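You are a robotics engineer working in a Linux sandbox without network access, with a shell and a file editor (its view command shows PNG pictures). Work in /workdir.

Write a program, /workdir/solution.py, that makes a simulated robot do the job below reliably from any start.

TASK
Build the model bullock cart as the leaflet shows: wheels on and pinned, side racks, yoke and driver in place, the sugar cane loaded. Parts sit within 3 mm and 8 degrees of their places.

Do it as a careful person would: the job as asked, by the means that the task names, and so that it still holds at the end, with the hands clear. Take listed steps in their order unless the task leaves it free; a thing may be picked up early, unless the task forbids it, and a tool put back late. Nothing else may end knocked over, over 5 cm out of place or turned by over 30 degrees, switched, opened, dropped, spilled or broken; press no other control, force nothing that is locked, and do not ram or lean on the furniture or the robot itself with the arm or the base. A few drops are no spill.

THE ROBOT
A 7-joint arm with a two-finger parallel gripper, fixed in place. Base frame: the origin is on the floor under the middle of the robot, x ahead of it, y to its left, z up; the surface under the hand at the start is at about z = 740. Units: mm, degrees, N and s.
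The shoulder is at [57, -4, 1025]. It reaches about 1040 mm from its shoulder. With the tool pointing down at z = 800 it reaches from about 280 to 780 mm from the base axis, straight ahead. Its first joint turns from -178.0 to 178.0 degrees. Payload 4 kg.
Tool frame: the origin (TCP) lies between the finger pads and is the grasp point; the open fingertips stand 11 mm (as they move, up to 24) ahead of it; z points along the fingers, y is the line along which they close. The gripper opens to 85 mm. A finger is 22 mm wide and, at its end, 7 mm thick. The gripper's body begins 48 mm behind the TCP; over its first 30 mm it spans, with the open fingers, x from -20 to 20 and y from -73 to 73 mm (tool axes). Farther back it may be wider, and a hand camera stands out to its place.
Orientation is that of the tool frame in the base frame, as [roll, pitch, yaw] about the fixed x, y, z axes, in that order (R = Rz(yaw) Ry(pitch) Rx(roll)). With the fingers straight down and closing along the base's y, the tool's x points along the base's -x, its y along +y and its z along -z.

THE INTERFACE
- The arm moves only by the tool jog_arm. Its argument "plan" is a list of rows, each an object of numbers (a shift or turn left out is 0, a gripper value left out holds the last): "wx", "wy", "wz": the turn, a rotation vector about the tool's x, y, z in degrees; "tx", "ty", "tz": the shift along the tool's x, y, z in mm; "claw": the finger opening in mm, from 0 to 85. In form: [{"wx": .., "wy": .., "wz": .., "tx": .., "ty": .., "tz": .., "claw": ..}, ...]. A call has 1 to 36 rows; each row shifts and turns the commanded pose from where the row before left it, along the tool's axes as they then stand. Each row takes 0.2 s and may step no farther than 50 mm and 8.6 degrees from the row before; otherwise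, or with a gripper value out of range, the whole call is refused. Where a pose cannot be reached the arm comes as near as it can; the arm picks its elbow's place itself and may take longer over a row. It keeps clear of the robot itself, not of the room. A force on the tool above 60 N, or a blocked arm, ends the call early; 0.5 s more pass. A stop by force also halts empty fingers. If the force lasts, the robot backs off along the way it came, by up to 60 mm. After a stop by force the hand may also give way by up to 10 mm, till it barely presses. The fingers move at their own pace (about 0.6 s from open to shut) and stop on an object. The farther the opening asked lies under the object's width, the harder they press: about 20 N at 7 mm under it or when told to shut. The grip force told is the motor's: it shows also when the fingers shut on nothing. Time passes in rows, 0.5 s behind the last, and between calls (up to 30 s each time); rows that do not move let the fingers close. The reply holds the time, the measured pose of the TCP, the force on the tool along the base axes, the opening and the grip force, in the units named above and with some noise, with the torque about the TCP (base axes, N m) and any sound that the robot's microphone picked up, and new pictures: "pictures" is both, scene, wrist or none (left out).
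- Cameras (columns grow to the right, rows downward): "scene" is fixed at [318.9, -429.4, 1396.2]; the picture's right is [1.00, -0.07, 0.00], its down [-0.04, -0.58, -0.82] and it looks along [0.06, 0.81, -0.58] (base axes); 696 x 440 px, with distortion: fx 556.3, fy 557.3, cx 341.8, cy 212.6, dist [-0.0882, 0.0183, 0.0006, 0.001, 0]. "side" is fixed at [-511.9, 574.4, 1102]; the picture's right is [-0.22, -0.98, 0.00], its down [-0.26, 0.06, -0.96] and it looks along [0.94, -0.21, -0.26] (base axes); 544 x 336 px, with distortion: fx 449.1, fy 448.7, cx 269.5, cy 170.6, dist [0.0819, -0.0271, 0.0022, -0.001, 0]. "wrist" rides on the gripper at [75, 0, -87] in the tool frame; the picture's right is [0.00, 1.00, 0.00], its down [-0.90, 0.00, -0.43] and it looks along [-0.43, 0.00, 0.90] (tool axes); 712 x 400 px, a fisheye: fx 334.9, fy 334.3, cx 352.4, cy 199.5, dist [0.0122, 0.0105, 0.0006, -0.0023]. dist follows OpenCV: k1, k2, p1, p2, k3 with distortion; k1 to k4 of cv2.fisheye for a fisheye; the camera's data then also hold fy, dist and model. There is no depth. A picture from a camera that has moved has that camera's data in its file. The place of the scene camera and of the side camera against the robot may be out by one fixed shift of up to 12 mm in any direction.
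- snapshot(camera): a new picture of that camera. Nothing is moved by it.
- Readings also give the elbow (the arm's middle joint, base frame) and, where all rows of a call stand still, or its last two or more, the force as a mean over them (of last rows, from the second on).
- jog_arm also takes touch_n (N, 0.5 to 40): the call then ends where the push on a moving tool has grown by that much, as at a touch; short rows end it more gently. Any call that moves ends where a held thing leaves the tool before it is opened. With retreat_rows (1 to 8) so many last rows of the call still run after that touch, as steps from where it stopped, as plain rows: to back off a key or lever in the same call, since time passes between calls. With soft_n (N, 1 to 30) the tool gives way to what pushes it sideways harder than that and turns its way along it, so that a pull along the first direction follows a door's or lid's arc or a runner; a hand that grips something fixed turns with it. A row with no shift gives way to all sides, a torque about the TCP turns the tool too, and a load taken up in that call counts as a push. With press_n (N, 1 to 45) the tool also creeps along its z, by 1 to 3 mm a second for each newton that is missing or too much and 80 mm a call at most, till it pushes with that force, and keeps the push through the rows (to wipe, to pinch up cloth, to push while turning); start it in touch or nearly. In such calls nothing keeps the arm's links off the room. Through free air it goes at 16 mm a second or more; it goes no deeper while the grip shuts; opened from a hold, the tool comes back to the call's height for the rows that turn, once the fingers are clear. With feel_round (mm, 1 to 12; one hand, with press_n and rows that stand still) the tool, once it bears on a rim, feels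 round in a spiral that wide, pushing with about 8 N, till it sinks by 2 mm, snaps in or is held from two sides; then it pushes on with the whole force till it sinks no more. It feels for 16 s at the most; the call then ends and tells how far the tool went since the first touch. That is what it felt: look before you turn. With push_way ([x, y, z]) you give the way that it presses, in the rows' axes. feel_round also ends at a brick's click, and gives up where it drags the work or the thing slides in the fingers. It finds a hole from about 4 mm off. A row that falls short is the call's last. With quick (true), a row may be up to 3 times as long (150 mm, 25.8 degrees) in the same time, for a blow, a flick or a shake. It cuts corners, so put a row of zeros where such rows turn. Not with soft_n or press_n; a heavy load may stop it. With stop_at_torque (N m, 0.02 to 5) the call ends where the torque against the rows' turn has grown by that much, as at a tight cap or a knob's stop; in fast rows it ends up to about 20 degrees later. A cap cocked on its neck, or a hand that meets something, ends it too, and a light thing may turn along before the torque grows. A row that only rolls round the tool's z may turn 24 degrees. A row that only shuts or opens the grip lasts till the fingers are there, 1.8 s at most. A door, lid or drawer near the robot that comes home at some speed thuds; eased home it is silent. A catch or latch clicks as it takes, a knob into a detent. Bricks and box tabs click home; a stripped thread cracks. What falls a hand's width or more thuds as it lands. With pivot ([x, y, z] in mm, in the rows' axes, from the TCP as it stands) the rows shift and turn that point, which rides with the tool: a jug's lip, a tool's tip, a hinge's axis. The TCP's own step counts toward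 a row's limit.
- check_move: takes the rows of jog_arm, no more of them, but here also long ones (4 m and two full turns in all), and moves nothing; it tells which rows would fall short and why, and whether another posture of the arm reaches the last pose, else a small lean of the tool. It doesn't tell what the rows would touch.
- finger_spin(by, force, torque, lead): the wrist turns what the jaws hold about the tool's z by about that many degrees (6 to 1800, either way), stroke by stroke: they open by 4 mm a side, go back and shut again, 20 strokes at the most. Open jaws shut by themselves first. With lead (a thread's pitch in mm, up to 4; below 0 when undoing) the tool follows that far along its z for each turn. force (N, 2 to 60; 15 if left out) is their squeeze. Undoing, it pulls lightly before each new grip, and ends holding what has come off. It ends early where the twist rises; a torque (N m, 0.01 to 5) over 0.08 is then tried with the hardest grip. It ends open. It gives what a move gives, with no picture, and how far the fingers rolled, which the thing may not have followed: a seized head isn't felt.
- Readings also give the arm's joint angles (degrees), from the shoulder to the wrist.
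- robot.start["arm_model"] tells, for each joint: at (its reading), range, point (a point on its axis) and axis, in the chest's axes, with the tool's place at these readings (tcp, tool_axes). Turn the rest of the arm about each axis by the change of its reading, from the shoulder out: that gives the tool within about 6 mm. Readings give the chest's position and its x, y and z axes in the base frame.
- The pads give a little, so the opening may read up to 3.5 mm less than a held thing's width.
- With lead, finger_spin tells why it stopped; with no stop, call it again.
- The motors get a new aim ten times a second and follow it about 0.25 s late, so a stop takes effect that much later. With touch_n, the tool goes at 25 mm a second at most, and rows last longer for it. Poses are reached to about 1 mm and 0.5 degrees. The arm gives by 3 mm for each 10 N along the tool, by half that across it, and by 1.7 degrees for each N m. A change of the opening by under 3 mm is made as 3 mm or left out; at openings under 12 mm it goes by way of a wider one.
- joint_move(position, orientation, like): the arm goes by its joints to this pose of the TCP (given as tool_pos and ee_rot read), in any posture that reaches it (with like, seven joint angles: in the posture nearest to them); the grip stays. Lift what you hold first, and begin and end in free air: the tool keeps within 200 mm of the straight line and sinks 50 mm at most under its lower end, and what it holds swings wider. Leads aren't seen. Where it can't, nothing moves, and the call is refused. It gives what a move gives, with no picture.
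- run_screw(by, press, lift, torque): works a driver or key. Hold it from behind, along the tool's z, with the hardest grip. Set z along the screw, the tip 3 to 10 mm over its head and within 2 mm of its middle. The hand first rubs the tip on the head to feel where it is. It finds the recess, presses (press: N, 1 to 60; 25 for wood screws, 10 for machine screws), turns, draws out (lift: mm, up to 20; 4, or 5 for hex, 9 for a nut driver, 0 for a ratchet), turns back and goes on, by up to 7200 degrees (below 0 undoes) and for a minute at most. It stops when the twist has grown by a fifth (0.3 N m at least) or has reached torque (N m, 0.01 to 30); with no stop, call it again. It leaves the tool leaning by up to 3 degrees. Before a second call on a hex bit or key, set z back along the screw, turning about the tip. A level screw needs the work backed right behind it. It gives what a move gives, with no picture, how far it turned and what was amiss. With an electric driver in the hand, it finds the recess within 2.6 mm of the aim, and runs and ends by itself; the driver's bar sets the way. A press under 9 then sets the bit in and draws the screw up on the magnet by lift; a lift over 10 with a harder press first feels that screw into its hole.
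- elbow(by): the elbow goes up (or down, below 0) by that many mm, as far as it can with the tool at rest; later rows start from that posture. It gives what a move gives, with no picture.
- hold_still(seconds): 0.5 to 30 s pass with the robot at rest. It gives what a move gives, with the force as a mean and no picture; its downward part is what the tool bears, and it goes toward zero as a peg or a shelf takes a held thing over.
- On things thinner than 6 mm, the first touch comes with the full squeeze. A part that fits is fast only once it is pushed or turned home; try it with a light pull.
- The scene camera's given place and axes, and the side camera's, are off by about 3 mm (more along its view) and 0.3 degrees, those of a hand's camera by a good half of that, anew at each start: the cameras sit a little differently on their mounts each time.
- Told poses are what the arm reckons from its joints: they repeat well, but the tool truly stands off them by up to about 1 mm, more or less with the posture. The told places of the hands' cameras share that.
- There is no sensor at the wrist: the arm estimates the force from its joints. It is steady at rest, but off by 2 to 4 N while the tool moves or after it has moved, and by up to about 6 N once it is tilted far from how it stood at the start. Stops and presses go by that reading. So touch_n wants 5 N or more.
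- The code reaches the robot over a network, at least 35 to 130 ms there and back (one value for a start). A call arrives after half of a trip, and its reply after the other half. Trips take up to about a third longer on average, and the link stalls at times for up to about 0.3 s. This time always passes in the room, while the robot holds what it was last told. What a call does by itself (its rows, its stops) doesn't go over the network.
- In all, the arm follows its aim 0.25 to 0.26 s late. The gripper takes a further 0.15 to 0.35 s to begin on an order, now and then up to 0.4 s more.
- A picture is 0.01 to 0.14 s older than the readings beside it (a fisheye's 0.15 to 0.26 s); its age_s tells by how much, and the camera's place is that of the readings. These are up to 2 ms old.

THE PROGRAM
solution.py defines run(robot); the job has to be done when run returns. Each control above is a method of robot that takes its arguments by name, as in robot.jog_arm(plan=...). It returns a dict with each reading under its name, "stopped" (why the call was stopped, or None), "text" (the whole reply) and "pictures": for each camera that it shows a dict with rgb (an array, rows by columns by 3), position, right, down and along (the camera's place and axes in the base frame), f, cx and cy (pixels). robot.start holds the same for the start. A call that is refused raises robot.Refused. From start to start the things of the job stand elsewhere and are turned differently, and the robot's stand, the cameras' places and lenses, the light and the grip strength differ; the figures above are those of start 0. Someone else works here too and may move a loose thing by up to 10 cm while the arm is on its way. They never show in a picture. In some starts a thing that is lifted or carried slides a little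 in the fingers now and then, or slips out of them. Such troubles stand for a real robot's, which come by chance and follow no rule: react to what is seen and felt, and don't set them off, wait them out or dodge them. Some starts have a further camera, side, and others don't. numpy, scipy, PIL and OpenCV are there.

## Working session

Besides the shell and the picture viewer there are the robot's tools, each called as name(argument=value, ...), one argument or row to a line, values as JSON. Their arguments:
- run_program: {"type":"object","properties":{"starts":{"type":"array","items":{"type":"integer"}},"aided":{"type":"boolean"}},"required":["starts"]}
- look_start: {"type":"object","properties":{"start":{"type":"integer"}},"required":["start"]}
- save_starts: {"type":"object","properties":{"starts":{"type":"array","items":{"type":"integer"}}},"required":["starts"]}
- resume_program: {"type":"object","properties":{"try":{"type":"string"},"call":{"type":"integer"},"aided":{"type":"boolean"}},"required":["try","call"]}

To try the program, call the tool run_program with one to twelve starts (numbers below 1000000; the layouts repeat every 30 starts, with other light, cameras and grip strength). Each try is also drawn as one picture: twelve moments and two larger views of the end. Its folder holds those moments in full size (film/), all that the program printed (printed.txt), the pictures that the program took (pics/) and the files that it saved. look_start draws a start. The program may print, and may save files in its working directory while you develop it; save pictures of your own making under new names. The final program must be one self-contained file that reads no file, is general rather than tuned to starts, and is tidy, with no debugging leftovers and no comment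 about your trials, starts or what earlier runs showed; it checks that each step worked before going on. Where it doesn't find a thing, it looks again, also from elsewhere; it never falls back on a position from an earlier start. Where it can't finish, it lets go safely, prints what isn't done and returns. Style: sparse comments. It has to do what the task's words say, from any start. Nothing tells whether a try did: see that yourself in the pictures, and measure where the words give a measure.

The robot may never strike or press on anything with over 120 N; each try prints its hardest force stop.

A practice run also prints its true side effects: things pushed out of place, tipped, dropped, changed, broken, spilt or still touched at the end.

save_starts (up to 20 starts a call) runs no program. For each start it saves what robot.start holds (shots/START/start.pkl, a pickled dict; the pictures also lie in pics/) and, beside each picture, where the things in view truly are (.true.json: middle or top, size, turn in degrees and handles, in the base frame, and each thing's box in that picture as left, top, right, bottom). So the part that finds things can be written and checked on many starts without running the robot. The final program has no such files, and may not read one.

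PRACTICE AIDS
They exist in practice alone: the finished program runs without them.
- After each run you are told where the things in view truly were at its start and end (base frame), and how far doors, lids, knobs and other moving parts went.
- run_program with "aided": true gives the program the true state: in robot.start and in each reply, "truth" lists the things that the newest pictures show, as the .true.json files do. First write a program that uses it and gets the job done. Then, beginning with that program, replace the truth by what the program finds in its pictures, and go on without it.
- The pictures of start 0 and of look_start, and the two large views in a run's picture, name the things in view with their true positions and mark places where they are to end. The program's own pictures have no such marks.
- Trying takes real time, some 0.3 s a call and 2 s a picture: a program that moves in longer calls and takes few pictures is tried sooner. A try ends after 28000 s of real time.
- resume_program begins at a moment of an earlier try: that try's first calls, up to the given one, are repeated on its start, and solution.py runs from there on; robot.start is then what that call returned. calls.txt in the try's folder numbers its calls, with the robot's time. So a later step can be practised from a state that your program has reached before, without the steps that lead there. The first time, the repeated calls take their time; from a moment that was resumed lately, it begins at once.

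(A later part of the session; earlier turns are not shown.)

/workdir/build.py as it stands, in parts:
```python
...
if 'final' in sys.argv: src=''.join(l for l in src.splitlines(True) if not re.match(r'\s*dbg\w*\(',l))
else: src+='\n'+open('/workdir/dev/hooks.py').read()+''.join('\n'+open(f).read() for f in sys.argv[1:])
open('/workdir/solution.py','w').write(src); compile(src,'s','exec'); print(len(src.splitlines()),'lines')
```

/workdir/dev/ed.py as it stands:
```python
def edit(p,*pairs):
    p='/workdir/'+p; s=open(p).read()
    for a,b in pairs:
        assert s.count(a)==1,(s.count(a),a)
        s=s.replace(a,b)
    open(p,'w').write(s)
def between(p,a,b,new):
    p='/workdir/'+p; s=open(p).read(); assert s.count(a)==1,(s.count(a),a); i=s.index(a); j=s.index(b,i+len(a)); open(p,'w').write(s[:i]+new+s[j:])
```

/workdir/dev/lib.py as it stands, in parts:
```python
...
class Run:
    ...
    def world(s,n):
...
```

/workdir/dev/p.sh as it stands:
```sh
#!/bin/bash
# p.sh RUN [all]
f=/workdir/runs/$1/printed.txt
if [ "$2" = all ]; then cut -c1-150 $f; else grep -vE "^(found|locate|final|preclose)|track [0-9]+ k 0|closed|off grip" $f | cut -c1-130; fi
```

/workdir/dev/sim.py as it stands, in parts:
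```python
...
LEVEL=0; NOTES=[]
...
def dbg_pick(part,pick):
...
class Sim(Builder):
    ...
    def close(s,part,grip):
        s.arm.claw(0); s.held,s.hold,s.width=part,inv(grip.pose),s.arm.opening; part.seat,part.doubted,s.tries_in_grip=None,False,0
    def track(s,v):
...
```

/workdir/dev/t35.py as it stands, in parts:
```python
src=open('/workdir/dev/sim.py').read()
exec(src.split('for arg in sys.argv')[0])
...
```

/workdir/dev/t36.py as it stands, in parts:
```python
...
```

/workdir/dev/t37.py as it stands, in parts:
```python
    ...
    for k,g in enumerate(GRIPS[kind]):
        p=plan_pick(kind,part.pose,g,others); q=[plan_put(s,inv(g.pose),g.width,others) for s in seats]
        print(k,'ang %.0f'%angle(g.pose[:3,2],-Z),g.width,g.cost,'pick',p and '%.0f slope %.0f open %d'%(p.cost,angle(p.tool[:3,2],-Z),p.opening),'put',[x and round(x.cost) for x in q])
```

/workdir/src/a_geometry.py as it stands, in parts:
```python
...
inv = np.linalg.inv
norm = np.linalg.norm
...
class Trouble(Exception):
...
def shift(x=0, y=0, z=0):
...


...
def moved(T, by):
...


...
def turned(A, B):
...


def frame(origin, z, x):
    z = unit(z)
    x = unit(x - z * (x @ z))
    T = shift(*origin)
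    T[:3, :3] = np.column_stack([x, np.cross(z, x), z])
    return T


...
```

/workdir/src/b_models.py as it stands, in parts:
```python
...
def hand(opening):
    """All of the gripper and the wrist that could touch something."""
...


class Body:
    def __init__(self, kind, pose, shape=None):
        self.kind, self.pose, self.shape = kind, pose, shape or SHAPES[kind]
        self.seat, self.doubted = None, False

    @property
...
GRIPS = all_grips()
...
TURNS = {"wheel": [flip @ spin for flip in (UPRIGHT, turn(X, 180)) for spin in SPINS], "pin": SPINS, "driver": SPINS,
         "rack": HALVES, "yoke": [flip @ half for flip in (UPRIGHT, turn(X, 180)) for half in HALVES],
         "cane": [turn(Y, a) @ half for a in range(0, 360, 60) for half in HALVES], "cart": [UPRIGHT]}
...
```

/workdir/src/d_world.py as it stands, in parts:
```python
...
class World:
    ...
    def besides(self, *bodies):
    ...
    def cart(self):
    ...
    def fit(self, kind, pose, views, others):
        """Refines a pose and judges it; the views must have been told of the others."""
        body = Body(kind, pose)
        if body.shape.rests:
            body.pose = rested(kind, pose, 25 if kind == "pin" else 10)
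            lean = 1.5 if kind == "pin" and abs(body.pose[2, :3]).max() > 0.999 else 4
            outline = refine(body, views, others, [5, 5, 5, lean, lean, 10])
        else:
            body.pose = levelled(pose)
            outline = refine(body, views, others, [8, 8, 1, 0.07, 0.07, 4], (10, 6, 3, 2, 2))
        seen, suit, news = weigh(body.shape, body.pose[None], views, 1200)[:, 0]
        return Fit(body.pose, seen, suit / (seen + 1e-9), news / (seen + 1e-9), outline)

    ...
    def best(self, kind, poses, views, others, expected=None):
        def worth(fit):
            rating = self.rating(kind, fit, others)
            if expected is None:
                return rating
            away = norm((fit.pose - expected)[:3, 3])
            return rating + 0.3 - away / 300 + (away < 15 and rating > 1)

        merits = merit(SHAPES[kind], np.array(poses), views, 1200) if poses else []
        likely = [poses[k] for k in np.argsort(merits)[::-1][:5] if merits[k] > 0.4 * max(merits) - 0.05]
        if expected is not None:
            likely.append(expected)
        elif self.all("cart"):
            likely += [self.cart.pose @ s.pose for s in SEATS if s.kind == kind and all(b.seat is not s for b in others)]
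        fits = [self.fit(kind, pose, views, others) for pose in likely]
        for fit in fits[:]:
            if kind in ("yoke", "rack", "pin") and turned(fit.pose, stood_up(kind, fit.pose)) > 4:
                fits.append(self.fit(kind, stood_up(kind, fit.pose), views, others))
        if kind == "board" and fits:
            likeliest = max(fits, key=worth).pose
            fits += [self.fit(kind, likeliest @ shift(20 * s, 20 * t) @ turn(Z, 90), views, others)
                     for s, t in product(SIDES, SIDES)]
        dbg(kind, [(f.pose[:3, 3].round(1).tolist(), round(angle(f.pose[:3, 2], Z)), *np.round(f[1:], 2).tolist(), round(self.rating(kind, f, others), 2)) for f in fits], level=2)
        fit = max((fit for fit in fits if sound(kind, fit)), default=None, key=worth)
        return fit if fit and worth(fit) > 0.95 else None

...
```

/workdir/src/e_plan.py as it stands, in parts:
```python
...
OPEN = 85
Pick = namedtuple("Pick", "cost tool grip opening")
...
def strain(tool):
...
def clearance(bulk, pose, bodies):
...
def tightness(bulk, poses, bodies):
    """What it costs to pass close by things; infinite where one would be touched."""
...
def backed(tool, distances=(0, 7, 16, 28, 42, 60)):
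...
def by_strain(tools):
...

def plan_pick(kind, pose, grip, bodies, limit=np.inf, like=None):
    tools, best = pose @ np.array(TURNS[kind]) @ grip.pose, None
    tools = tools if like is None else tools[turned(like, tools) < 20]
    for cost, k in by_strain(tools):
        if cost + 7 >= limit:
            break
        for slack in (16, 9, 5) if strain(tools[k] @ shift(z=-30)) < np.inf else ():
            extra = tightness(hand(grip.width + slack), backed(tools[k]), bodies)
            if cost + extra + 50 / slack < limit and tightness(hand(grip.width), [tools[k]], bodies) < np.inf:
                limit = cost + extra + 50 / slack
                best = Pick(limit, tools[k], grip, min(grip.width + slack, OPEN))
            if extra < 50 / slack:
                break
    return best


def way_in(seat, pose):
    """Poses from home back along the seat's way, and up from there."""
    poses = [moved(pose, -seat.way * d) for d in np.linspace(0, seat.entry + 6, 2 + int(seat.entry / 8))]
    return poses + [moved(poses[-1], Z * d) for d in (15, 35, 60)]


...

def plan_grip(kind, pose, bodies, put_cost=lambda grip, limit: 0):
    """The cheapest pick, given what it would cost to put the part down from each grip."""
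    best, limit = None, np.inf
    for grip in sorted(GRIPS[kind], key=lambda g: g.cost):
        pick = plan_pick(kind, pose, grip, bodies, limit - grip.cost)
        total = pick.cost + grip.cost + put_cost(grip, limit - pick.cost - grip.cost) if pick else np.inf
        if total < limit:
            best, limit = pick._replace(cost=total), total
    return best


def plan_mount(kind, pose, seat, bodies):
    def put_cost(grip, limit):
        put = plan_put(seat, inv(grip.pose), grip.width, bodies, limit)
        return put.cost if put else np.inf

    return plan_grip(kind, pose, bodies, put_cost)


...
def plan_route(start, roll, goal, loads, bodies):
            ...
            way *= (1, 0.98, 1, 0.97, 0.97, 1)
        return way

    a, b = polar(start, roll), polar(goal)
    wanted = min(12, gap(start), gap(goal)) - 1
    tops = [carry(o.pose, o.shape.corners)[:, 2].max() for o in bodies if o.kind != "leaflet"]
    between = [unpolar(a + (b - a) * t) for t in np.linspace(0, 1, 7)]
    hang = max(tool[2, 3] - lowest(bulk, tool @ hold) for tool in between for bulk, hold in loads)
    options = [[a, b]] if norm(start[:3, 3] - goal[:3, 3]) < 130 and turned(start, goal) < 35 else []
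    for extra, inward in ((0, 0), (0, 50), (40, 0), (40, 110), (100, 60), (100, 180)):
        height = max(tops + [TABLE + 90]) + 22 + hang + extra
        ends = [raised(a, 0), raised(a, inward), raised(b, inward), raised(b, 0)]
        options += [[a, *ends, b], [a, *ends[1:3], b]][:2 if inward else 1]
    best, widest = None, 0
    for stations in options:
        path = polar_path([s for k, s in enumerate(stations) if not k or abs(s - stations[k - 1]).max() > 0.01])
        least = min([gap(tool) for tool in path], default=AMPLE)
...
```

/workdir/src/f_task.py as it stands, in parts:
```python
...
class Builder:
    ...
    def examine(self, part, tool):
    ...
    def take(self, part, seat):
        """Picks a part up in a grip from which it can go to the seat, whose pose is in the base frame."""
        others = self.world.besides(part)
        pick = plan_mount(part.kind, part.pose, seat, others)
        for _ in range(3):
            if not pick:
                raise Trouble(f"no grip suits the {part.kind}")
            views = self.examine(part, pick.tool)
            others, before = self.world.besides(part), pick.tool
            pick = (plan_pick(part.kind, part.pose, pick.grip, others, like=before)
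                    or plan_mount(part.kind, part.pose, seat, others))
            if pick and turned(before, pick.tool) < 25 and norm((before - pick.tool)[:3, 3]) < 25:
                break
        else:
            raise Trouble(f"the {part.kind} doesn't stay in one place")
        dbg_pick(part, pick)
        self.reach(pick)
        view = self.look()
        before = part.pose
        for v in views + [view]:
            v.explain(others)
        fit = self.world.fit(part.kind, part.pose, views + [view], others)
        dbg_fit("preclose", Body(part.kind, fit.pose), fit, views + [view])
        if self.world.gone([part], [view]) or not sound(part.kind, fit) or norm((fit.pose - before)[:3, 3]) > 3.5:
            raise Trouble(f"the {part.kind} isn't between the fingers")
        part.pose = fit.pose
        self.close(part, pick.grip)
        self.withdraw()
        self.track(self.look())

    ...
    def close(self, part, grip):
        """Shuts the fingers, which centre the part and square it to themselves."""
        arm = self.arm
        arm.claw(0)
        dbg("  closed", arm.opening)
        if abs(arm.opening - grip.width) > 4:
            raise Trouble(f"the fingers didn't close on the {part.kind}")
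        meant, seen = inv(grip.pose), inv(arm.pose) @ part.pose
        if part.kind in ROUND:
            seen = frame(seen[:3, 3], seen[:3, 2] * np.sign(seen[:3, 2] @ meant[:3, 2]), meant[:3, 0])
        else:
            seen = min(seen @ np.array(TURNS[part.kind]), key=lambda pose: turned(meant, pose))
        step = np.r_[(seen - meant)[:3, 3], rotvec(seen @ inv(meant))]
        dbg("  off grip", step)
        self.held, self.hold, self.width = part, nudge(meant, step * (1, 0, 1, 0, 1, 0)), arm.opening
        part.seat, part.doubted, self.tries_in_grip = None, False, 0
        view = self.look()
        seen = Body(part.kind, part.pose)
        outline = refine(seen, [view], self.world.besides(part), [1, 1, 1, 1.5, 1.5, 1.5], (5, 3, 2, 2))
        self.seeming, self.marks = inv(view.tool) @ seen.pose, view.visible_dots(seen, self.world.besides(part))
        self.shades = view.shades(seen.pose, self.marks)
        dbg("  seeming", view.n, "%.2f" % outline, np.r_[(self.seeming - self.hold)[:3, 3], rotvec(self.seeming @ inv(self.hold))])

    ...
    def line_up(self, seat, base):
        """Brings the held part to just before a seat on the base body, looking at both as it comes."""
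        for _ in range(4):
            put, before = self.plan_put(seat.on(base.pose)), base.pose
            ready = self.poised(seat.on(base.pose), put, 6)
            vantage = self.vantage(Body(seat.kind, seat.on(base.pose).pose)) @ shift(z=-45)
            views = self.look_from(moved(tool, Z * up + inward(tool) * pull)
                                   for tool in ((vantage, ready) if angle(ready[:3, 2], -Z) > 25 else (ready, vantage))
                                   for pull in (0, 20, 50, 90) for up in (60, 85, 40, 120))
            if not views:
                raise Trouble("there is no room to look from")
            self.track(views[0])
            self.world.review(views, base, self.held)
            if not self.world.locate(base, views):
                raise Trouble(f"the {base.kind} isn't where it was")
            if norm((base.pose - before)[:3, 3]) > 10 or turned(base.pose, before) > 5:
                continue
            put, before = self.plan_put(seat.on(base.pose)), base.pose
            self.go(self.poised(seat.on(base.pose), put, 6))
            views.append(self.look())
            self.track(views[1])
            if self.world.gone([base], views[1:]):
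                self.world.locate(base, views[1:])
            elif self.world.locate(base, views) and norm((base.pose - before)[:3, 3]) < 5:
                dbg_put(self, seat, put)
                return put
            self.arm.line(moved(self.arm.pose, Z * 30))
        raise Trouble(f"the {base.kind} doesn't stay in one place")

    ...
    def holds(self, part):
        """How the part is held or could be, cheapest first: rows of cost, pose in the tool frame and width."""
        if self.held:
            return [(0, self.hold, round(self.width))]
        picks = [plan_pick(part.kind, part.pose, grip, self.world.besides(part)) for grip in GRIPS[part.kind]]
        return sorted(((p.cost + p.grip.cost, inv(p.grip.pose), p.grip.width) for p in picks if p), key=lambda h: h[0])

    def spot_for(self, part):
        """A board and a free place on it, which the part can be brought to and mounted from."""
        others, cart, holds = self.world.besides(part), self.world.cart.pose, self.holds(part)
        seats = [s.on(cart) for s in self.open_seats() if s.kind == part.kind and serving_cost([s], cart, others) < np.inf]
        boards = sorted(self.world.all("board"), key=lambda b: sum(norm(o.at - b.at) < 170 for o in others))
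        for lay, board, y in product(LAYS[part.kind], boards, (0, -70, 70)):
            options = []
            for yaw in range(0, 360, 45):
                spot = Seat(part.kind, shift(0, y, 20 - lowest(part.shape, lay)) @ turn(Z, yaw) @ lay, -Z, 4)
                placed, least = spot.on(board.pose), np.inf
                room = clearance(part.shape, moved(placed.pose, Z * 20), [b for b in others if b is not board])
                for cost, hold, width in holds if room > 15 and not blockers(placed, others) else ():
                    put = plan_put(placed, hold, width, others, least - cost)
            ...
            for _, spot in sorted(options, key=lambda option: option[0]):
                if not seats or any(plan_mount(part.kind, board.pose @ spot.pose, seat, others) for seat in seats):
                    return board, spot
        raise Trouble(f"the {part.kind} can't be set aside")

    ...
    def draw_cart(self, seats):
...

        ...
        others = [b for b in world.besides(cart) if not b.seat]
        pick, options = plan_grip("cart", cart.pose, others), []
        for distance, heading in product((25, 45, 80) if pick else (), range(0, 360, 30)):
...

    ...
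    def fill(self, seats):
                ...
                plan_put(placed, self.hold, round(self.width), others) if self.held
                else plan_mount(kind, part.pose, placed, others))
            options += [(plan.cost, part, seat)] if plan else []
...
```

```bash
cd /workdir && export OMP_NUM_THREADS=1 OPENBLAS_NUM_THREADS=1 && python - <<'EOF'
exec(open('dev/ed.py').read())
between('src/e_plan.py','def plan_pick(kind, pose','def way_in(','''def plan_pick(part, grip, bodies, limit=np.inf, like=None):
    tools, best = part.pose @ np.array(TURNS[part.kind]) @ grip.pose, None
    tools = tools if like is None else tools[turned(like, tools) < 20]
    for cost, k in by_strain(tools):
        if cost + 7 >= limit:
            break
        lift = max(1 - clearance(hand(grip.width), tools[k], bodies), 0)
        tool = moved(tools[k], Z * lift)
        failures = sum(alike(tool, failed, 10, 10) for failed in part.failed_picks)
        if lift > 2 or failures > 2 or strain(tool @ shift(z=-30)) == np.inf:
            continue
        cost += 5 * lift + 30 * max(failures - 1, 0)
        for slack in (16, 9, 5):
            extra = tightness(hand(grip.width + slack), backed(tool), bodies)
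            if cost + extra + 50 / slack < limit and tightness(hand(grip.width), [tool], bodies) < np.inf:
                limit = cost + extra + 50 / slack
                best = Pick(limit, tool, grip, min(grip.width + slack, OPEN))
            if extra < 50 / slack:
                break
    return best


''')
edit('src/e_plan.py',
("def plan_grip(kind, pose, bodies,","def plan_grip(part, bodies,"),
("sorted(GRIPS[kind], key=lambda g: g.cost):\n        pick = plan_pick(kind, pose, grip,","sorted(GRIPS[part.kind], key=lambda g: g.cost):\n        pick = plan_pick(part, grip,"),
("def plan_mount(kind, pose, seat, bodies):","def plan_mount(part, seat, bodies):"),
("return plan_grip(kind, pose, bodies, put_cost)","return plan_grip(part, bodies, put_cost)"),
("options = [[a, b]] if norm(start[:3, 3] - goal[:3, 3]) < 130 and turned(start, goal) < 35 else []","options = [[a, b]] if alike(start, goal, 130, 35) else []"))
edit('src/a_geometry.py',("def frame(origin, z, x):","""def alike(A, B, distance, degrees):
    return norm((A - B)[:3, 3]) < distance and turned(A, B) < degrees


def frame(origin, z, x):"""))
edit('src/b_models.py',("        self.seat, self.doubted = None, False\n","        self.seat, self.doubted, self.failed_picks = None, False, []\n"))
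between('src/f_task.py','        others = self.world.besides(part)\n        pick = plan_mount(part.kind, part.pose, seat, others)','        dbg_pick(part, pick)','''        pick = plan_mount(part, seat, self.world.besides(part))
        for _ in range(3):
            if not pick:
                raise Trouble(f"no grip suits the {part.kind}")
            planned, before = pick, part.pose
            part.failed_picks.append(pick.tool)
            views = self.examine(part, pick.tool)
            part.failed_picks.pop()
            others = self.world.besides(part)
            pick = plan_pick(part, pick.grip, others, like=pick.tool)
            if not pick and alike(before, part.pose, 3, 6):
                tool = part.pose @ inv(before) @ planned.tool
                pick = clearance(hand(planned.opening), tool, others) > -1 and planned._replace(tool=tool)
            pick = pick or plan_mount(part, seat, others)
            if pick and alike(planned.tool, pick.tool, 25, 25):
                break
        else:
            raise Trouble(f"the {part.kind} doesn't stay in one place")
        part.failed_picks.append(pick.tool)
''')
edit('src/f_task.py',
("part.seat, part.doubted, self.tries_in_grip = None, False, 0","part.seat, part.doubted, part.failed_picks, self.tries_in_grip = None, False, [], 0"),
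("plan_pick(part.kind, part.pose, grip, self.world.besides(part)) for","plan_pick(part, grip, self.world.besides(part)) for"),
("plan_mount(part.kind, board.pose @ spot.pose, seat, others)","plan_mount(Body(part.kind, board.pose @ spot.pose), seat, others)"),
('        raise Trouble(f"the {part.kind} can\'t be set aside")','        part.failed_picks.clear()\n        raise Trouble(f"the {part.kind} can\'t be set aside")'),
('plan_grip("cart", cart.pose, others)','plan_grip(cart, others)'),
("else plan_mount(kind, part.pose, placed, others))","else plan_mount(part, placed, others))"),
("if norm((base.pose - before)[:3, 3]) > 10 or turned(base.pose, before) > 5:","if not alike(base.pose, before, 10, 5):"))
edit('src/d_world.py',
('lean = 1.5 if kind == "pin" and','lean = 1.5 if kind in ("pin", "cane") and'),
('if kind in ("yoke", "rack", "pin") and','if kind in ("yoke", "rack", "pin", "cane") and'),
("return rating + 0.3 - away / 300 + (away < 15 and rating > 1)","return rating + 0.3 - away / 300 + (away < 15 and rating > 1) + 0.06 * (away < 3)"))
edit('dev/t36.py',("plan_pick(kind,part.pose,g,others)","plan_pick(part,g,others)"))
edit('dev/t37.py',("plan_pick(kind,part.pose,g,others)","plan_pick(part,g,others)"))
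edit('dev/sim.py',("part.seat,part.doubted,s.tries_in_grip=None,False,0","part.seat,part.doubted,s.tries_in_grip=None,False,0; part.failed_picks=[]"))
EOF
python dev/t37.py 015_start124 59 pin | grep -v "pick None"; python dev/t17.py 015_start127 cane 118 119;  python dev/t17.py 015_start127 cane 123 124; echo 4 20 | T=170 xargs -P2 -n1 timeout 280 python dev/sim.py 2>&1 | cut -c1-700 | sort -n; python build.py
```

```text
[[  0.   -0.6  -0.8 152.7]
 [  0.    0.8  -0.6 450.4]
 [  1.    0.    0.  745.2]
 [  0.    0.    0.    1. ]] gap 7.259094477033614
10 ang 75 12 40 pick 21 slope 14 open 28 put [None]
11 ang 75 12 40 pick 21 slope 14 open 28 put [None]
12 ang 90 12 40 pick 21 slope 1 open 28 put [None]
13 ang 90 12 40 pick 31 slope 1 open 28 put [None]
18 ang 120 12 50 pick 28 slope 31 open 28 put [None]
19 ang 120 12 50 pick 43 slope 31 open 28 put [None]
21 ang 135 12 50 pick 52 slope 46 open 28 put [None]
cane [([511.0, 496.8, 832.5], 6, 0.23, 0.78, 0.76, 0.72, 1.15), ([511.2, 495.4, 821.3], 12, 0.24, 0.77, 0.77, 0.52, 0.94), ([514.0, 495.6, 815.7], 11, 0.24, 0.77, 0.76, 0.51, 0.91), ([471.9, 466.6, 821.3], 14, 0.18, 0.72, 0.72, 0.37, 0.6), ([511.1, 497.0, 832.6], 1, 0.23, 0.77, 0.76, 0.71, 1.17), ([511.2, 497.0, 832.6], 1, 0.23, 0.76, 0.75, 0.71, 1.17), ([510.7, 495.3, 819.4], 4, 0.24, 0.79, 0.79, 0.44, 0.93), ([512.8, 494.5, 813.5], 1, 0.23, 0.72, 0.72, 0.48, 0.89), ([471.6, 467.3, 821.8], 2, 0.17, 0.71, 0.71, 0.36, 0.64)]
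locate cane 118,119 [511.2 497.  832.6] 0.23 0.76 0.75 0.71 err [ 0.2  0.  -0.4] tilt 1/0
1.7s
cane [([510.4, 497.0, 831.4], 10, 0.26, 0.81, 0.78, 0.75, 1.23), ([509.0, 490.8, 825.1], 16, 0.26, 0.8, 0.8, 0.62, 1.11), ([507.9, 492.2, 816.9], 32, 0.24, 0.78, 0.78, 0.42, 0.83), ([495.8, 463.6, 810.5], 2, 0.2, 0.76, 0.76, 0.72, 1.11), ([452.0, 443.0, 802.5], 15, 0.14, 0.62, 0.62, 0.41, 0.48), ([511.6, 495.6, 828.3], 11, 0.24, 0.74, 0.69, 0.74, 1.07), ([510.3, 497.0, 833.3], 1, 0.26, 0.76, 0.74, 0.75, 1.26), ([507.8, 490.5, 824.9], 1, 0.25, 0.77, 0.76, 0.4, 0.92), ([507.4, 491.4, 814.4], 1, 0.21, 0.76, 0.76, 0.48, 0.9), ([448.0, 447.2, 800.2], 0, 0.1, 0.38, 0.38, 0.34, 0.33), ([510.4, 497.0, 833.3], 1, 0.23, 0.8, 0.75, 0.75, 1.24)]
locate cane 123,124 [510.3 497.  833.3] 0.26 0.76 0.74 0.75 err [-0.7 -0.   0.3] tilt 1/0
2.0s
4 ok 36s pics 96 unreach 0  | ASIDE wheel[-1,0,0]; wheel:g8/35°/+16; ASIDE pin[0,0,1]; pin:g9/31°/+16; driver:g8/46°/+5
20 ok 33s pics 86 unreach 0  | pin:g4/31°/+16; ASIDE driver[1,1,0]; driver:g19/0°/+16; driver:g8/44°/+16
1894 lines
```

```bash
cd /workdir && export OMP_NUM_THREADS=1 OPENBLAS_NUM_THREADS=1 && python - <<'EOF'
exec(open('dev/ed.py').read())
edit('src/f_task.py',("            part.failed_picks.pop()\n",""),("        part.failed_picks.append(pick.tool)\n        dbg_pick","        dbg_pick"))
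import re
for f in ('src/b_models.py','src/e_plan.py','src/f_task.py','dev/sim.py'):
    s=open(f).read().replace('failed_picks','tried'); open(f,'w').write(s)
edit('src/e_plan.py',("failures = sum(alike(tool, failed, 10, 10) for failed in part.tried)","tries = sum(alike(tool, tried, 10, 10) for tried in part.tried)"),("or failures > 2","or tries > 2"),("max(failures - 1, 0)","max(tries - 1, 0)"))
open('dev/tofile.py','w').write('''
import builtins as _b
def dbg(*a,level=1):
    if level<=LEVEL:
        with open('dbg.txt','a') as f: _b.print(*a,file=f)
def print(*a):
    dbg(*a); _b.print(*a)
''')
edit('build.py',("open('/workdir/dev/hooks.py').read()+","open('/workdir/dev/hooks.py').read()+open('/workdir/dev/tofile.py').read()+"))
edit('dev/p.sh',("f=/workdir/runs/$1/printed.txt","f=/workdir/runs/$1/dbg.txt; [ -f $f ] || f=/workdir/runs/$1/printed.txt"))
EOF
python build.py
```

```text
1899 lines
```

run_program(
  starts=[124,126,128,129,131,132,133,134,135,137,138,121],
  aided=true,
)

```text
start 124: the program ran to its end; ended at 768 s after 405 calls; force stops 0; side effects: none; picture: runs/016_start124/film.png
truly, at the start (base frame, mm): model cart with bullocks middle [466.0, 413.0, 786.0], turned -45.0 degrees; cart wheel middle [412.0, 648.0, 782.0], turned -126.0 degrees; brass linch pin middle [180.0, 569.0, 760.0], turned -53.0 degrees; cart wheel middle [340.0, 563.0, 788.0], turned -53.0 degrees; brass linch pin middle [151.0, 450.0, 746.0], turned 127.0 degrees; side rack middle [658.0, 305.0, 773.0], turned -57.0 degrees; side rack middle [691.0, 255.0, 773.0], turned -57.0 degrees; yoke middle [573.0, 189.0, 774.0], turned -57.0 degrees; driver doll middle [800.0, 424.0, 751.0], turned -4.0 degrees; sugar cane bundle middle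 [733.0, 182.0, 780.0], turned -57.0 degrees; load board middle [655.0, 201.0, 754.0], turned -57.0 degrees
truly, at the end (base frame, mm): model cart with bullocks middle [467.0, 414.0, 786.0], turned -45.0 degrees; cart wheel middle [568.0, 439.0, 795.0], turned -45.0 degrees; brass linch pin middle [582.0, 425.0, 802.0], turned 158.0 degrees; cart wheel middle [493.0, 515.0, 795.0], turned -45.0 degrees; brass linch pin middle [479.0, 529.0, 802.0], turned -162.0 degrees; side rack middle [551.0, 457.0, 831.0], turned -46.0 degrees; side rack middle [511.0, 497.0, 831.0], turned -45.0 degrees; yoke middle [390.0, 337.0, 820.0], turned -45.0 degrees; driver doll middle [478.0, 425.0, 838.0], turned -45.0 degrees; sugar cane bundle middle [537.0, 482.0, 833.0], turned -45.0 degrees; wheel board middle [264.0, 581.0, 750.0], turned -53.0 degrees
The cart is built.

start 126: the program ran to its end; ended at 1108 s after 557 calls; force stops 0; side effects: none; picture: runs/016_start126/film.png
truly, at the start (base frame, mm): model cart with bullocks middle [449.0, 411.0, 786.0], turned -52.0 degrees; cart wheel middle [258.0, 689.0, 788.0], turned -42.0 degrees; brass linch pin middle [174.0, 596.0, 760.0], turned -42.0 degrees; cart wheel middle [432.0, 585.0, 782.0], turned 136.0 degrees; brass linch pin middle [85.0, 548.0, 746.0], turned 136.0 degrees; side rack middle [646.0, 290.0, 773.0], turned -30.0 degrees; side rack middle [698.0, 260.0, 773.0], turned -30.0 degrees; yoke middle [622.0, 148.0, 774.0], turned -30.0 degrees; driver doll middle [509.0, 92.0, 751.0], turned 151.0 degrees; sugar cane bundle middle [769.0, 213.0, 780.0], turned -30.0 degrees; wheel board middle [254.0, 625.0, 750.0], turned -42.0 degrees
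truly, at the end (base frame, mm): model cart with bullocks middle [449.0, 411.0, 786.0], turned -52.0 degrees; cart wheel middle [487.0, 509.0, 795.0], turned -52.0 degrees; brass linch pin middle [565.0, 408.0, 802.0], turned 173.0 degrees; cart wheel middle [553.0, 423.0, 795.0], turned 128.0 degrees; brass linch pin middle [474.0, 524.0, 802.0], turned 122.0 degrees; side rack middle [536.0, 445.0, 831.0], turned -52.0 degrees; side rack middle [503.0, 489.0, 831.0], turned -52.0 degrees; yoke middle [364.0, 345.0, 820.0], turned -52.0 degrees; driver doll middle [462.0, 421.0, 838.0], turned -52.0 degrees; sugar cane bundle middle [526.0, 472.0, 833.0], turned -52.0 degrees
Trying again: no grip suits the pin
Trying again: the pin slipped out of the fingers
Trying again: the pin isn't between the fingers
Trying again: no grip suits the pin
Trying again: the pin slipped out of the fingers
Trying again: the pin isn't where it was
Trying again: the driver slipped out of the fingers
The cart is built.

start 128: the program ran to its end; ended at 1139 s after 588 calls; force stops 0; side effects: none; picture: runs/016_start128/film.png
truly, at the start (base frame, mm): model cart with bullocks middle [398.0, 408.0, 786.0], turned -39.0 degrees; cart wheel middle [195.0, 683.0, 788.0], turned -45.0 degrees; brass linch pin middle [106.0, 594.0, 760.0], turned -45.0 degrees; cart wheel middle [79.0, 474.0, 782.0], turned -103.0 degrees; brass linch pin middle [261.0, 474.0, 754.0], turned 98.0 degrees; side rack middle [552.0, 310.0, 773.0], turned -28.0 degrees; side rack middle [605.0, 282.0, 773.0], turned -28.0 degrees; yoke middle [533.0, 167.0, 774.0], turned -28.0 degrees; driver doll middle [835.0, 250.0, 752.0], turned -31.0 degrees; sugar cane bundle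 middle [678.0, 238.0, 780.0], turned -28.0 degrees; wheel board middle [187.0, 619.0, 750.0], turned -45.0 degrees
truly, at the end (base frame, mm): model cart with bullocks middle [400.0, 410.0, 786.0], turned -40.0 degrees; cart wheel middle [416.0, 514.0, 795.0], turned -40.0 degrees; brass linch pin middle [515.0, 433.0, 802.0], turned 6.0 degrees; cart wheel middle [500.0, 445.0, 795.0], turned 140.0 degrees; brass linch pin middle [400.0, 526.0, 802.0], turned 89.0 degrees; side rack middle [435.0, 497.0, 831.0], turned -39.0 degrees; side rack middle [479.0, 462.0, 831.0], turned -40.0 degrees; yoke middle [331.0, 327.0, 820.0], turned 141.0 degrees; driver doll middle [409.0, 422.0, 838.0], turned -40.0 degrees; sugar cane bundle middle [93.0, 836.0, 755.0], turned -59.0 degrees; wheel board middle [187.0, 619.0, 750.0], turned -45.0 degrees
Trying again: the wheel slipped out of the fingers
Trying again: no grip suits the wheel
Trying again: the wheel slipped out of the fingers
Trying again: the way for the cane isn't free
Trying again: the cane slipped out of the fingers
Trying again: the cane can't be set aside
Trying again: the cane isn't where it was
Trying again: the cane isn't where it was
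Trying again: the cane isn't where it was
Trying again: the cane isn't where it was
Trying again: the cane isn't where it was
Not done (the cane isn't where it was); still to fit: cane

start 129: the program ran to its end; ended at 636 s after 351 calls; force stops 0; side effects: none; picture: runs/016_start129/film.png
truly, at the start (base frame, mm): model cart with bullocks middle [362.0, 391.0, 786.0], turned -45.0 degrees; cart wheel middle [71.0, 825.0, 782.0], turned 156.0 degrees; brass linch pin middle [73.0, 535.0, 760.0], turned -47.0 degrees; cart wheel middle [233.0, 547.0, 788.0], turned -47.0 degrees; brass linch pin middle [182.0, 303.0, 754.0], turned -98.0 degrees; side rack middle [537.0, 283.0, 773.0], turned -45.0 degrees; side rack middle [580.0, 240.0, 773.0], turned -45.0 degrees; yoke middle [477.0, 152.0, 774.0], turned -45.0 degrees; driver doll middle [678.0, 97.0, 770.0], turned -100.0 degrees; sugar cane bundle middle [636.0, 177.0, 780.0], turned -45.0 degrees; wheel board middle [155.0, 557.0, 750.0], turned -47.0 degrees
truly, at the end (base frame, mm): model cart with bullocks middle [353.0, 397.0, 786.0], turned -42.0 degrees; cart wheel middle [454.0, 426.0, 795.0], turned 138.0 degrees; brass linch pin middle [469.0, 414.0, 802.0], turned -86.0 degrees; cart wheel middle [374.0, 500.0, 795.0], turned -42.0 degrees; brass linch pin middle [360.0, 513.0, 802.0], turned -176.0 degrees; side rack middle [434.0, 445.0, 831.0], turned -42.0 degrees; side rack middle [393.0, 483.0, 831.0], turned -42.0 degrees; yoke middle [280.0, 317.0, 820.0], turned -43.0 degrees; driver doll middle [364.0, 408.0, 838.0], turned -41.0 degrees; sugar cane bundle middle [421.0, 470.0, 833.0], turned -42.0 degrees; wheel board middle [155.0, 557.0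, 750.0], turned -47.0 degrees
The cart is built.

start 131: the program ran to its end; ended at 679 s after 373 calls; force stops 0; side effects: none; picture: runs/016_start131/film.png
truly, at the start (base frame, mm): model cart with bullocks middle [393.0, 400.0, 786.0], turned -42.0 degrees; cart wheel middle [317.0, 525.0, 782.0], turned 101.0 degrees; brass linch pin middle [106.0, 594.0, 760.0], turned -45.0 degrees; cart wheel middle [80.0, 497.0, 782.0], turned 22.0 degrees; brass linch pin middle [176.0, 395.0, 754.0], turned 85.0 degrees; side rack middle [600.0, 339.0, 773.0], turned -45.0 degrees; side rack middle [642.0, 297.0, 773.0], turned -45.0 degrees; yoke middle [539.0, 209.0, 774.0], turned -45.0 degrees; driver doll middle [501.0, 92.0, 751.0], turned -36.0 degrees; sugar cane bundle middle [698.0, 233.0, 780.0], turned -45.0 degrees; wheel board middle [187.0, 619.0, 750.0], turned -45.0 degrees
truly, at the end (base frame, mm): model cart with bullocks middle [393.0, 400.0, 786.0], turned -42.0 degrees; cart wheel middle [412.0, 503.0, 795.0], turned 138.0 degrees; brass linch pin middle [508.0, 419.0, 802.0], turned -121.0 degrees; cart wheel middle [493.0, 432.0, 795.0], turned -42.0 degrees; brass linch pin middle [397.0, 517.0, 802.0], turned 157.0 degrees; side rack middle [473.0, 450.0, 831.0], turned -41.0 degrees; side rack middle [431.0, 487.0, 831.0], turned -41.0 degrees; yoke middle [321.0, 320.0, 820.0], turned 138.0 degrees; driver doll middle [403.0, 412.0, 838.0], turned -42.0 degrees; sugar cane bundle middle [458.0, 474.0, 833.0], turned 139.0 degrees; load board middle [617.0, 237.0, 754.0], turned -45.0 degrees
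The cart is built.

start 132: the program ran to its end; ended at 716 s after 378 calls; force stops 0; side effects: none; picture: runs/016_start132/film.png
truly, at the start (base frame, mm): model cart with bullocks middle [469.0, 429.0, 786.0], turned -41.0 degrees; cart wheel middle [231.0, 670.0, 788.0], turned -38.0 degrees; brass linch pin middle [154.0, 571.0, 760.0], turned -38.0 degrees; cart wheel middle [399.0, 862.0, 782.0], turned -141.0 degrees; brass linch pin middle [451.0, 661.0, 754.0], turned -102.0 degrees; side rack middle [648.0, 316.0, 773.0], turned -47.0 degrees; side rack middle [688.0, 272.0, 773.0], turned -47.0 degrees; yoke middle [582.0, 188.0, 774.0], turned -47.0 degrees; driver doll middle [518.0, 291.0, 770.0], turned -100.0 degrees; sugar cane bundle middle [742.0, 206.0, 780.0], turned -47.0 degrees; load board middle [661.0, 213.0, 754.0], turned -47.0 degrees; wheel board middle [231.0, 605.0, 750.0], turned -38.0 degrees
truly, at the end (base frame, mm): model cart with bullocks middle [470.0, 429.0, 786.0], turned -41.0 degrees; cart wheel middle [489.0, 532.0, 795.0], turned -42.0 degrees; brass linch pin middle [585.0, 448.0, 802.0], turned 176.0 degrees; cart wheel middle [569.0, 461.0, 795.0], turned 139.0 degrees; brass linch pin middle [474.0, 546.0, 802.0], turned -161.0 degrees; side rack middle [509.0, 515.0, 831.0], turned -41.0 degrees; side rack middle [550.0, 478.0, 831.0], turned -41.0 degrees; yoke middle [399.0, 348.0, 820.0], turned -42.0 degrees; driver doll middle [480.0, 442.0, 838.0], turned -44.0 degrees; sugar cane bundle middle [535.0, 504.0, 833.0], turned -42.0 degrees; wheel board middle [231.0, 605.0, 750.0], turned -38.0 degrees
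truly, parts that move: brown carton left wall turns from 90 (shut) to 0 (open) degrees: 2 at the start, 2 to 2 on the way, 2 at the end; brown carton left top flap turns from 90 (shut) to 0 (open) degrees: 0 at the start, 0 to 0 on the way, 0 at the end
The cart is built.

start 133: the program ran to its end; ended at 779 s after 420 calls; force stops 0; side effects: none; picture: runs/016_start133/film.png
truly, at the start (base frame, mm): model cart with bullocks middle [474.0, 393.0, 786.0], turned -50.0 degrees; cart wheel middle [169.0, 824.0, 782.0], turned 151.0 degrees; brass linch pin middle [177.0, 594.0, 760.0], turned -45.0 degrees; cart wheel middle [231.0, 436.0, 782.0], turned -133.0 degrees; brass linch pin middle [344.0, 446.0, 754.0], turned 152.0 degrees; side rack middle [671.0, 317.0, 773.0], turned -43.0 degrees; side rack middle [715.0, 276.0, 773.0], turned -43.0 degrees; yoke middle [616.0, 185.0, 774.0], turned -43.0 degrees; driver doll middle [482.0, 148.0, 770.0], turned -40.0 degrees; sugar cane bundle middle [774.0, 215.0, 780.0], turned -43.0 degrees; load board middle [693.0, 216.0, 754.0], turned -43.0 degrees
truly, at the end (base frame, mm): model cart with bullocks middle [474.0, 393.0, 786.0], turned -50.0 degrees; cart wheel middle [578.0, 409.0, 795.0], turned 130.0 degrees; brass linch pin middle [590.0, 393.0, 802.0], turned 79.0 degrees; cart wheel middle [509.0, 492.0, 795.0], turned 130.0 degrees; brass linch pin middle [497.0, 508.0, 802.0], turned 140.0 degrees; side rack middle [561.0, 429.0, 831.0], turned -51.0 degrees; side rack middle [525.0, 473.0, 831.0], turned -50.0 degrees; yoke middle [391.0, 325.0, 820.0], turned -50.0 degrees; driver doll middle [486.0, 403.0, 838.0], turned -49.0 degrees; sugar cane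 bundle middle [549.0, 457.0, 833.0], turned 129.0 degrees
Trying again: the cane slipped out of the fingers
The cart is built.

start 134: the program ran to its end; ended at 803 s after 420 calls; force stops 0; side effects: none; picture: runs/016_start134/film.png
truly, at the start (base frame, mm): model cart with bullocks middle [467.0, 354.0, 786.0], turned -45.0 degrees; cart wheel middle [266.0, 612.0, 788.0], turned -45.0 degrees; brass linch pin middle [177.0, 523.0, 760.0], turned -45.0 degrees; cart wheel middle [364.0, 444.0, 782.0], turned 174.0 degrees; brass linch pin middle [149.0, 752.0, 754.0], turned 133.0 degrees; side rack middle [677.0, 234.0, 773.0], turned -43.0 degrees; side rack middle [721.0, 194.0, 773.0], turned -43.0 degrees; yoke middle [622.0, 101.0, 774.0], turned -43.0 degrees; driver doll middle [652.0, 371.0, 770.0], turned -46.0 degrees; sugar cane bundle middle [780.0, 133.0, 780.0], turned -43.0 degrees; load board middle [699.0, 133.0, 754.0], turned -43.0 degrees
truly, at the end (base frame, mm): model cart with bullocks middle [467.0, 354.0, 786.0], turned -45.0 degrees; cart wheel middle [492.0, 456.0, 795.0], turned -45.0 degrees; brass linch pin middle [583.0, 366.0, 802.0], turned 180.0 degrees; cart wheel middle [569.0, 379.0, 795.0], turned 135.0 degrees; brass linch pin middle [479.0, 469.0, 802.0], turned 68.0 degrees; side rack middle [551.0, 397.0, 831.0], turned -46.0 degrees; side rack middle [511.0, 437.0, 831.0], turned -45.0 degrees; yoke middle [390.0, 278.0, 820.0], turned 135.0 degrees; driver doll middle [478.0, 365.0, 838.0], turned -46.0 degrees; sugar cane bundle middle [537.0, 424.0, 833.0], turned 134.0 degrees; wheel board middle [258.0, 548.0, 750.0], turned -45.0 degrees
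Trying again: the driver slipped out of the fingers
Trying again: the cane doesn't sit right
The cart is built.

start 135: the program ran to its end; ended at 714 s after 399 calls; force stops 0; side effects: none; picture: runs/016_start135/film.png
truly, at the start (base frame, mm): model cart with bullocks middle [448.0, 289.0, 786.0], turned -55.0 degrees; cart wheel middle [230.0, 577.0, 788.0], turned -45.0 degrees; brass linch pin middle [141.0, 488.0, 760.0], turned -45.0 degrees; cart wheel middle [409.0, 464.0, 752.0], turned 39.0 degrees; brass linch pin middle [260.0, 331.0, 754.0], turned -102.0 degrees; side rack middle [608.0, 212.0, 773.0], turned -45.0 degrees; side rack middle [651.0, 170.0, 773.0], turned -45.0 degrees; yoke middle [548.0, 81.0, 774.0], turned -45.0 degrees; driver doll middle [693.0, -50.0, 770.0], turned 13.0 degrees; sugar cane bundle middle [707.0, 106.0, 780.0], turned -45.0 degrees; wheel board middle [223.0, 513.0, 750.0], turned -45.0 degrees
truly, at the end (base frame, mm): model cart with bullocks middle [460.0, 310.0, 786.0], turned -55.0 degrees; cart wheel middle [503.0, 405.0, 795.0], turned -55.0 degrees; brass linch pin middle [577.0, 302.0, 802.0], turned -39.0 degrees; cart wheel middle [565.0, 318.0, 795.0], turned 125.0 degrees; brass linch pin middle [492.0, 423.0, 802.0], turned -119.0 degrees; side rack middle [550.0, 340.0, 831.0], turned -55.0 degrees; side rack middle [517.0, 384.0, 831.0], turned -55.0 degrees; yoke middle [372.0, 248.0, 820.0], turned -54.0 degrees; driver doll middle [473.0, 320.0, 838.0], turned -54.0 degrees; sugar cane bundle middle [541.0, 367.0, 833.0], turned -55.0 degrees; wheel board middle [223.0, 513.0, 750.0], turned -45.0 degrees
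The cart is built.

start 137: the program ran to its end; ended at 196 s after 97 calls; force stops 0; side effects: none; picture: runs/016_start137/film.png
truly, at the start (base frame, mm): model cart with bullocks middle [497.0, 364.0, 786.0], turned -46.0 degrees; cart wheel middle [313.0, 646.0, 788.0], turned -39.0 degrees; brass linch pin middle [234.0, 549.0, 760.0], turned -39.0 degrees; cart wheel middle [159.0, 462.0, 782.0], turned 63.0 degrees; brass linch pin middle [559.0, 562.0, 754.0], turned -55.0 degrees; side rack middle [704.0, 248.0, 773.0], turned -48.0 degrees; side rack middle [744.0, 203.0, 773.0], turned -48.0 degrees; yoke middle [637.0, 121.0, 774.0], turned -48.0 degrees; driver doll middle [523.0, 124.0, 770.0], turned 12.0 degrees; sugar cane bundle middle [797.0, 136.0, 780.0], turned -48.0 degrees; load board middle [716.0, 145.0, 754.0], turned -48.0 degrees
truly, at the end (base frame, mm): model cart with bullocks middle [497.0, 364.0, 786.0], turned -46.0 degrees; cart wheel middle [717.0, 961.0, 782.0], turned -40.0 degrees; brass linch pin middle [234.0, 549.0, 760.0], turned -39.0 degrees; cart wheel middle [524.0, 465.0, 795.0], turned -46.0 degrees; brass linch pin middle [559.0, 562.0, 754.0], turned -55.0 degrees; side rack middle [704.0, 248.0, 773.0], turned -48.0 degrees; side rack middle [744.0, 203.0, 773.0], turned -48.0 degrees; yoke middle [637.0, 121.0, 774.0], turned -48.0 degrees; driver doll middle [523.0, 124.0, 770.0], turned 12.0 degrees; sugar cane bundle middle [797.0, 136.0, 780.0], turned -48.0 degrees
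Trying again: the wheel slipped out of the fingers
Trying again: there is no room to look from
Trying again: there is no room to look from
Trying again: there is no room to look from
Trying again: there is no room to look from
Trying again: there is no room to look from
Not done (there is no room to look from); still to fit: wheel, pin, pin, rack, rack, yoke, driver, cane

start 138: the program ran to its end; ended at 655 s after 353 calls; force stops 0; side effects: none; picture: runs/016_start138/film.png
truly, at the start (base frame, mm): model cart with bullocks middle [390.0, 400.0, 786.0], turned -39.0 degrees; cart wheel middle [11.0, 713.0, 782.0], turned -69.0 degrees; brass linch pin middle [106.0, 594.0, 760.0], turned -45.0 degrees; cart wheel middle [266.0, 612.0, 788.0], turned -45.0 degrees; brass linch pin middle [361.0, 700.0, 754.0], turned 128.0 degrees; side rack middle [587.0, 320.0, 773.0], turned -50.0 degrees; side rack middle [626.0, 274.0, 773.0], turned -50.0 degrees; yoke middle [516.0, 194.0, 774.0], turned -50.0 degrees; driver doll middle [607.0, 21.0, 752.0], turned -139.0 degrees; sugar cane bundle middle [677.0, 206.0, 780.0], turned -50.0 degrees; load board middle [596.0, 216.0, 754.0], turned -50.0 degrees
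truly, at the end (base frame, mm): model cart with bullocks middle [390.0, 400.0, 786.0], turned -39.0 degrees; cart wheel middle [405.0, 504.0, 795.0], turned 142.0 degrees; brass linch pin middle [389.0, 517.0, 802.0], turned -87.0 degrees; cart wheel middle [488.0, 437.0, 795.0], turned -39.0 degrees; brass linch pin middle [504.0, 425.0, 802.0], turned -109.0 degrees; side rack middle [424.0, 488.0, 831.0], turned -38.0 degrees; side rack middle [468.0, 454.0, 831.0], turned -39.0 degrees; yoke middle [323.0, 316.0, 820.0], turned -39.0 degrees; driver doll middle [400.0, 413.0, 838.0], turned -39.0 degrees; sugar cane bundle middle [452.0, 478.0, 833.0], turned -38.0 degrees; load board middle [596.0, 216.0, 754.0], turned -50.0 degrees
The cart is built.

start 121: the program ran to its end; ended at 709 s after 389 calls; force stops 0; side effects: none; picture: runs/016_start121/film.png
truly, at the start (base frame, mm): model cart with bullocks middle [411.0, 376.0, 786.0], turned -48.0 degrees; cart wheel middle [230.0, 647.0, 788.0], turned -45.0 degrees; brass linch pin middle [141.0, 559.0, 760.0], turned -45.0 degrees; cart wheel middle [325.0, 491.0, 782.0], turned 139.0 degrees; brass linch pin middle [225.0, 372.0, 754.0], turned -24.0 degrees; side rack middle [631.0, 256.0, 773.0], turned -46.0 degrees; side rack middle [673.0, 213.0, 773.0], turned -46.0 degrees; yoke middle [569.0, 127.0, 774.0], turned -46.0 degrees; driver doll middle [536.0, 322.0, 770.0], turned -146.0 degrees; sugar cane bundle middle [728.0, 148.0, 780.0], turned -46.0 degrees; load board middle [647.0, 153.0, 754.0], turned -46.0 degrees
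truly, at the end (base frame, mm): model cart with bullocks middle [412.0, 376.0, 786.0], turned -48.0 degrees; cart wheel middle [442.0, 477.0, 795.0], turned -48.0 degrees; brass linch pin middle [429.0, 491.0, 802.0], turned -33.0 degrees; cart wheel middle [514.0, 397.0, 795.0], turned 132.0 degrees; brass linch pin middle [528.0, 382.0, 802.0], turned 140.0 degrees; side rack middle [460.0, 457.0, 831.0], turned -48.0 degrees; side rack middle [497.0, 415.0, 831.0], turned -48.0 degrees; yoke middle [331.0, 303.0, 820.0], turned 132.0 degrees; driver doll middle [423.0, 387.0, 838.0], turned -49.0 degrees; sugar cane bundle middle [482.0, 440.0, 833.0], turned 131.0 degrees; wheel board middle [223.0, 583.0, 750.0], turned -45.0 degrees
The cart is built.
```

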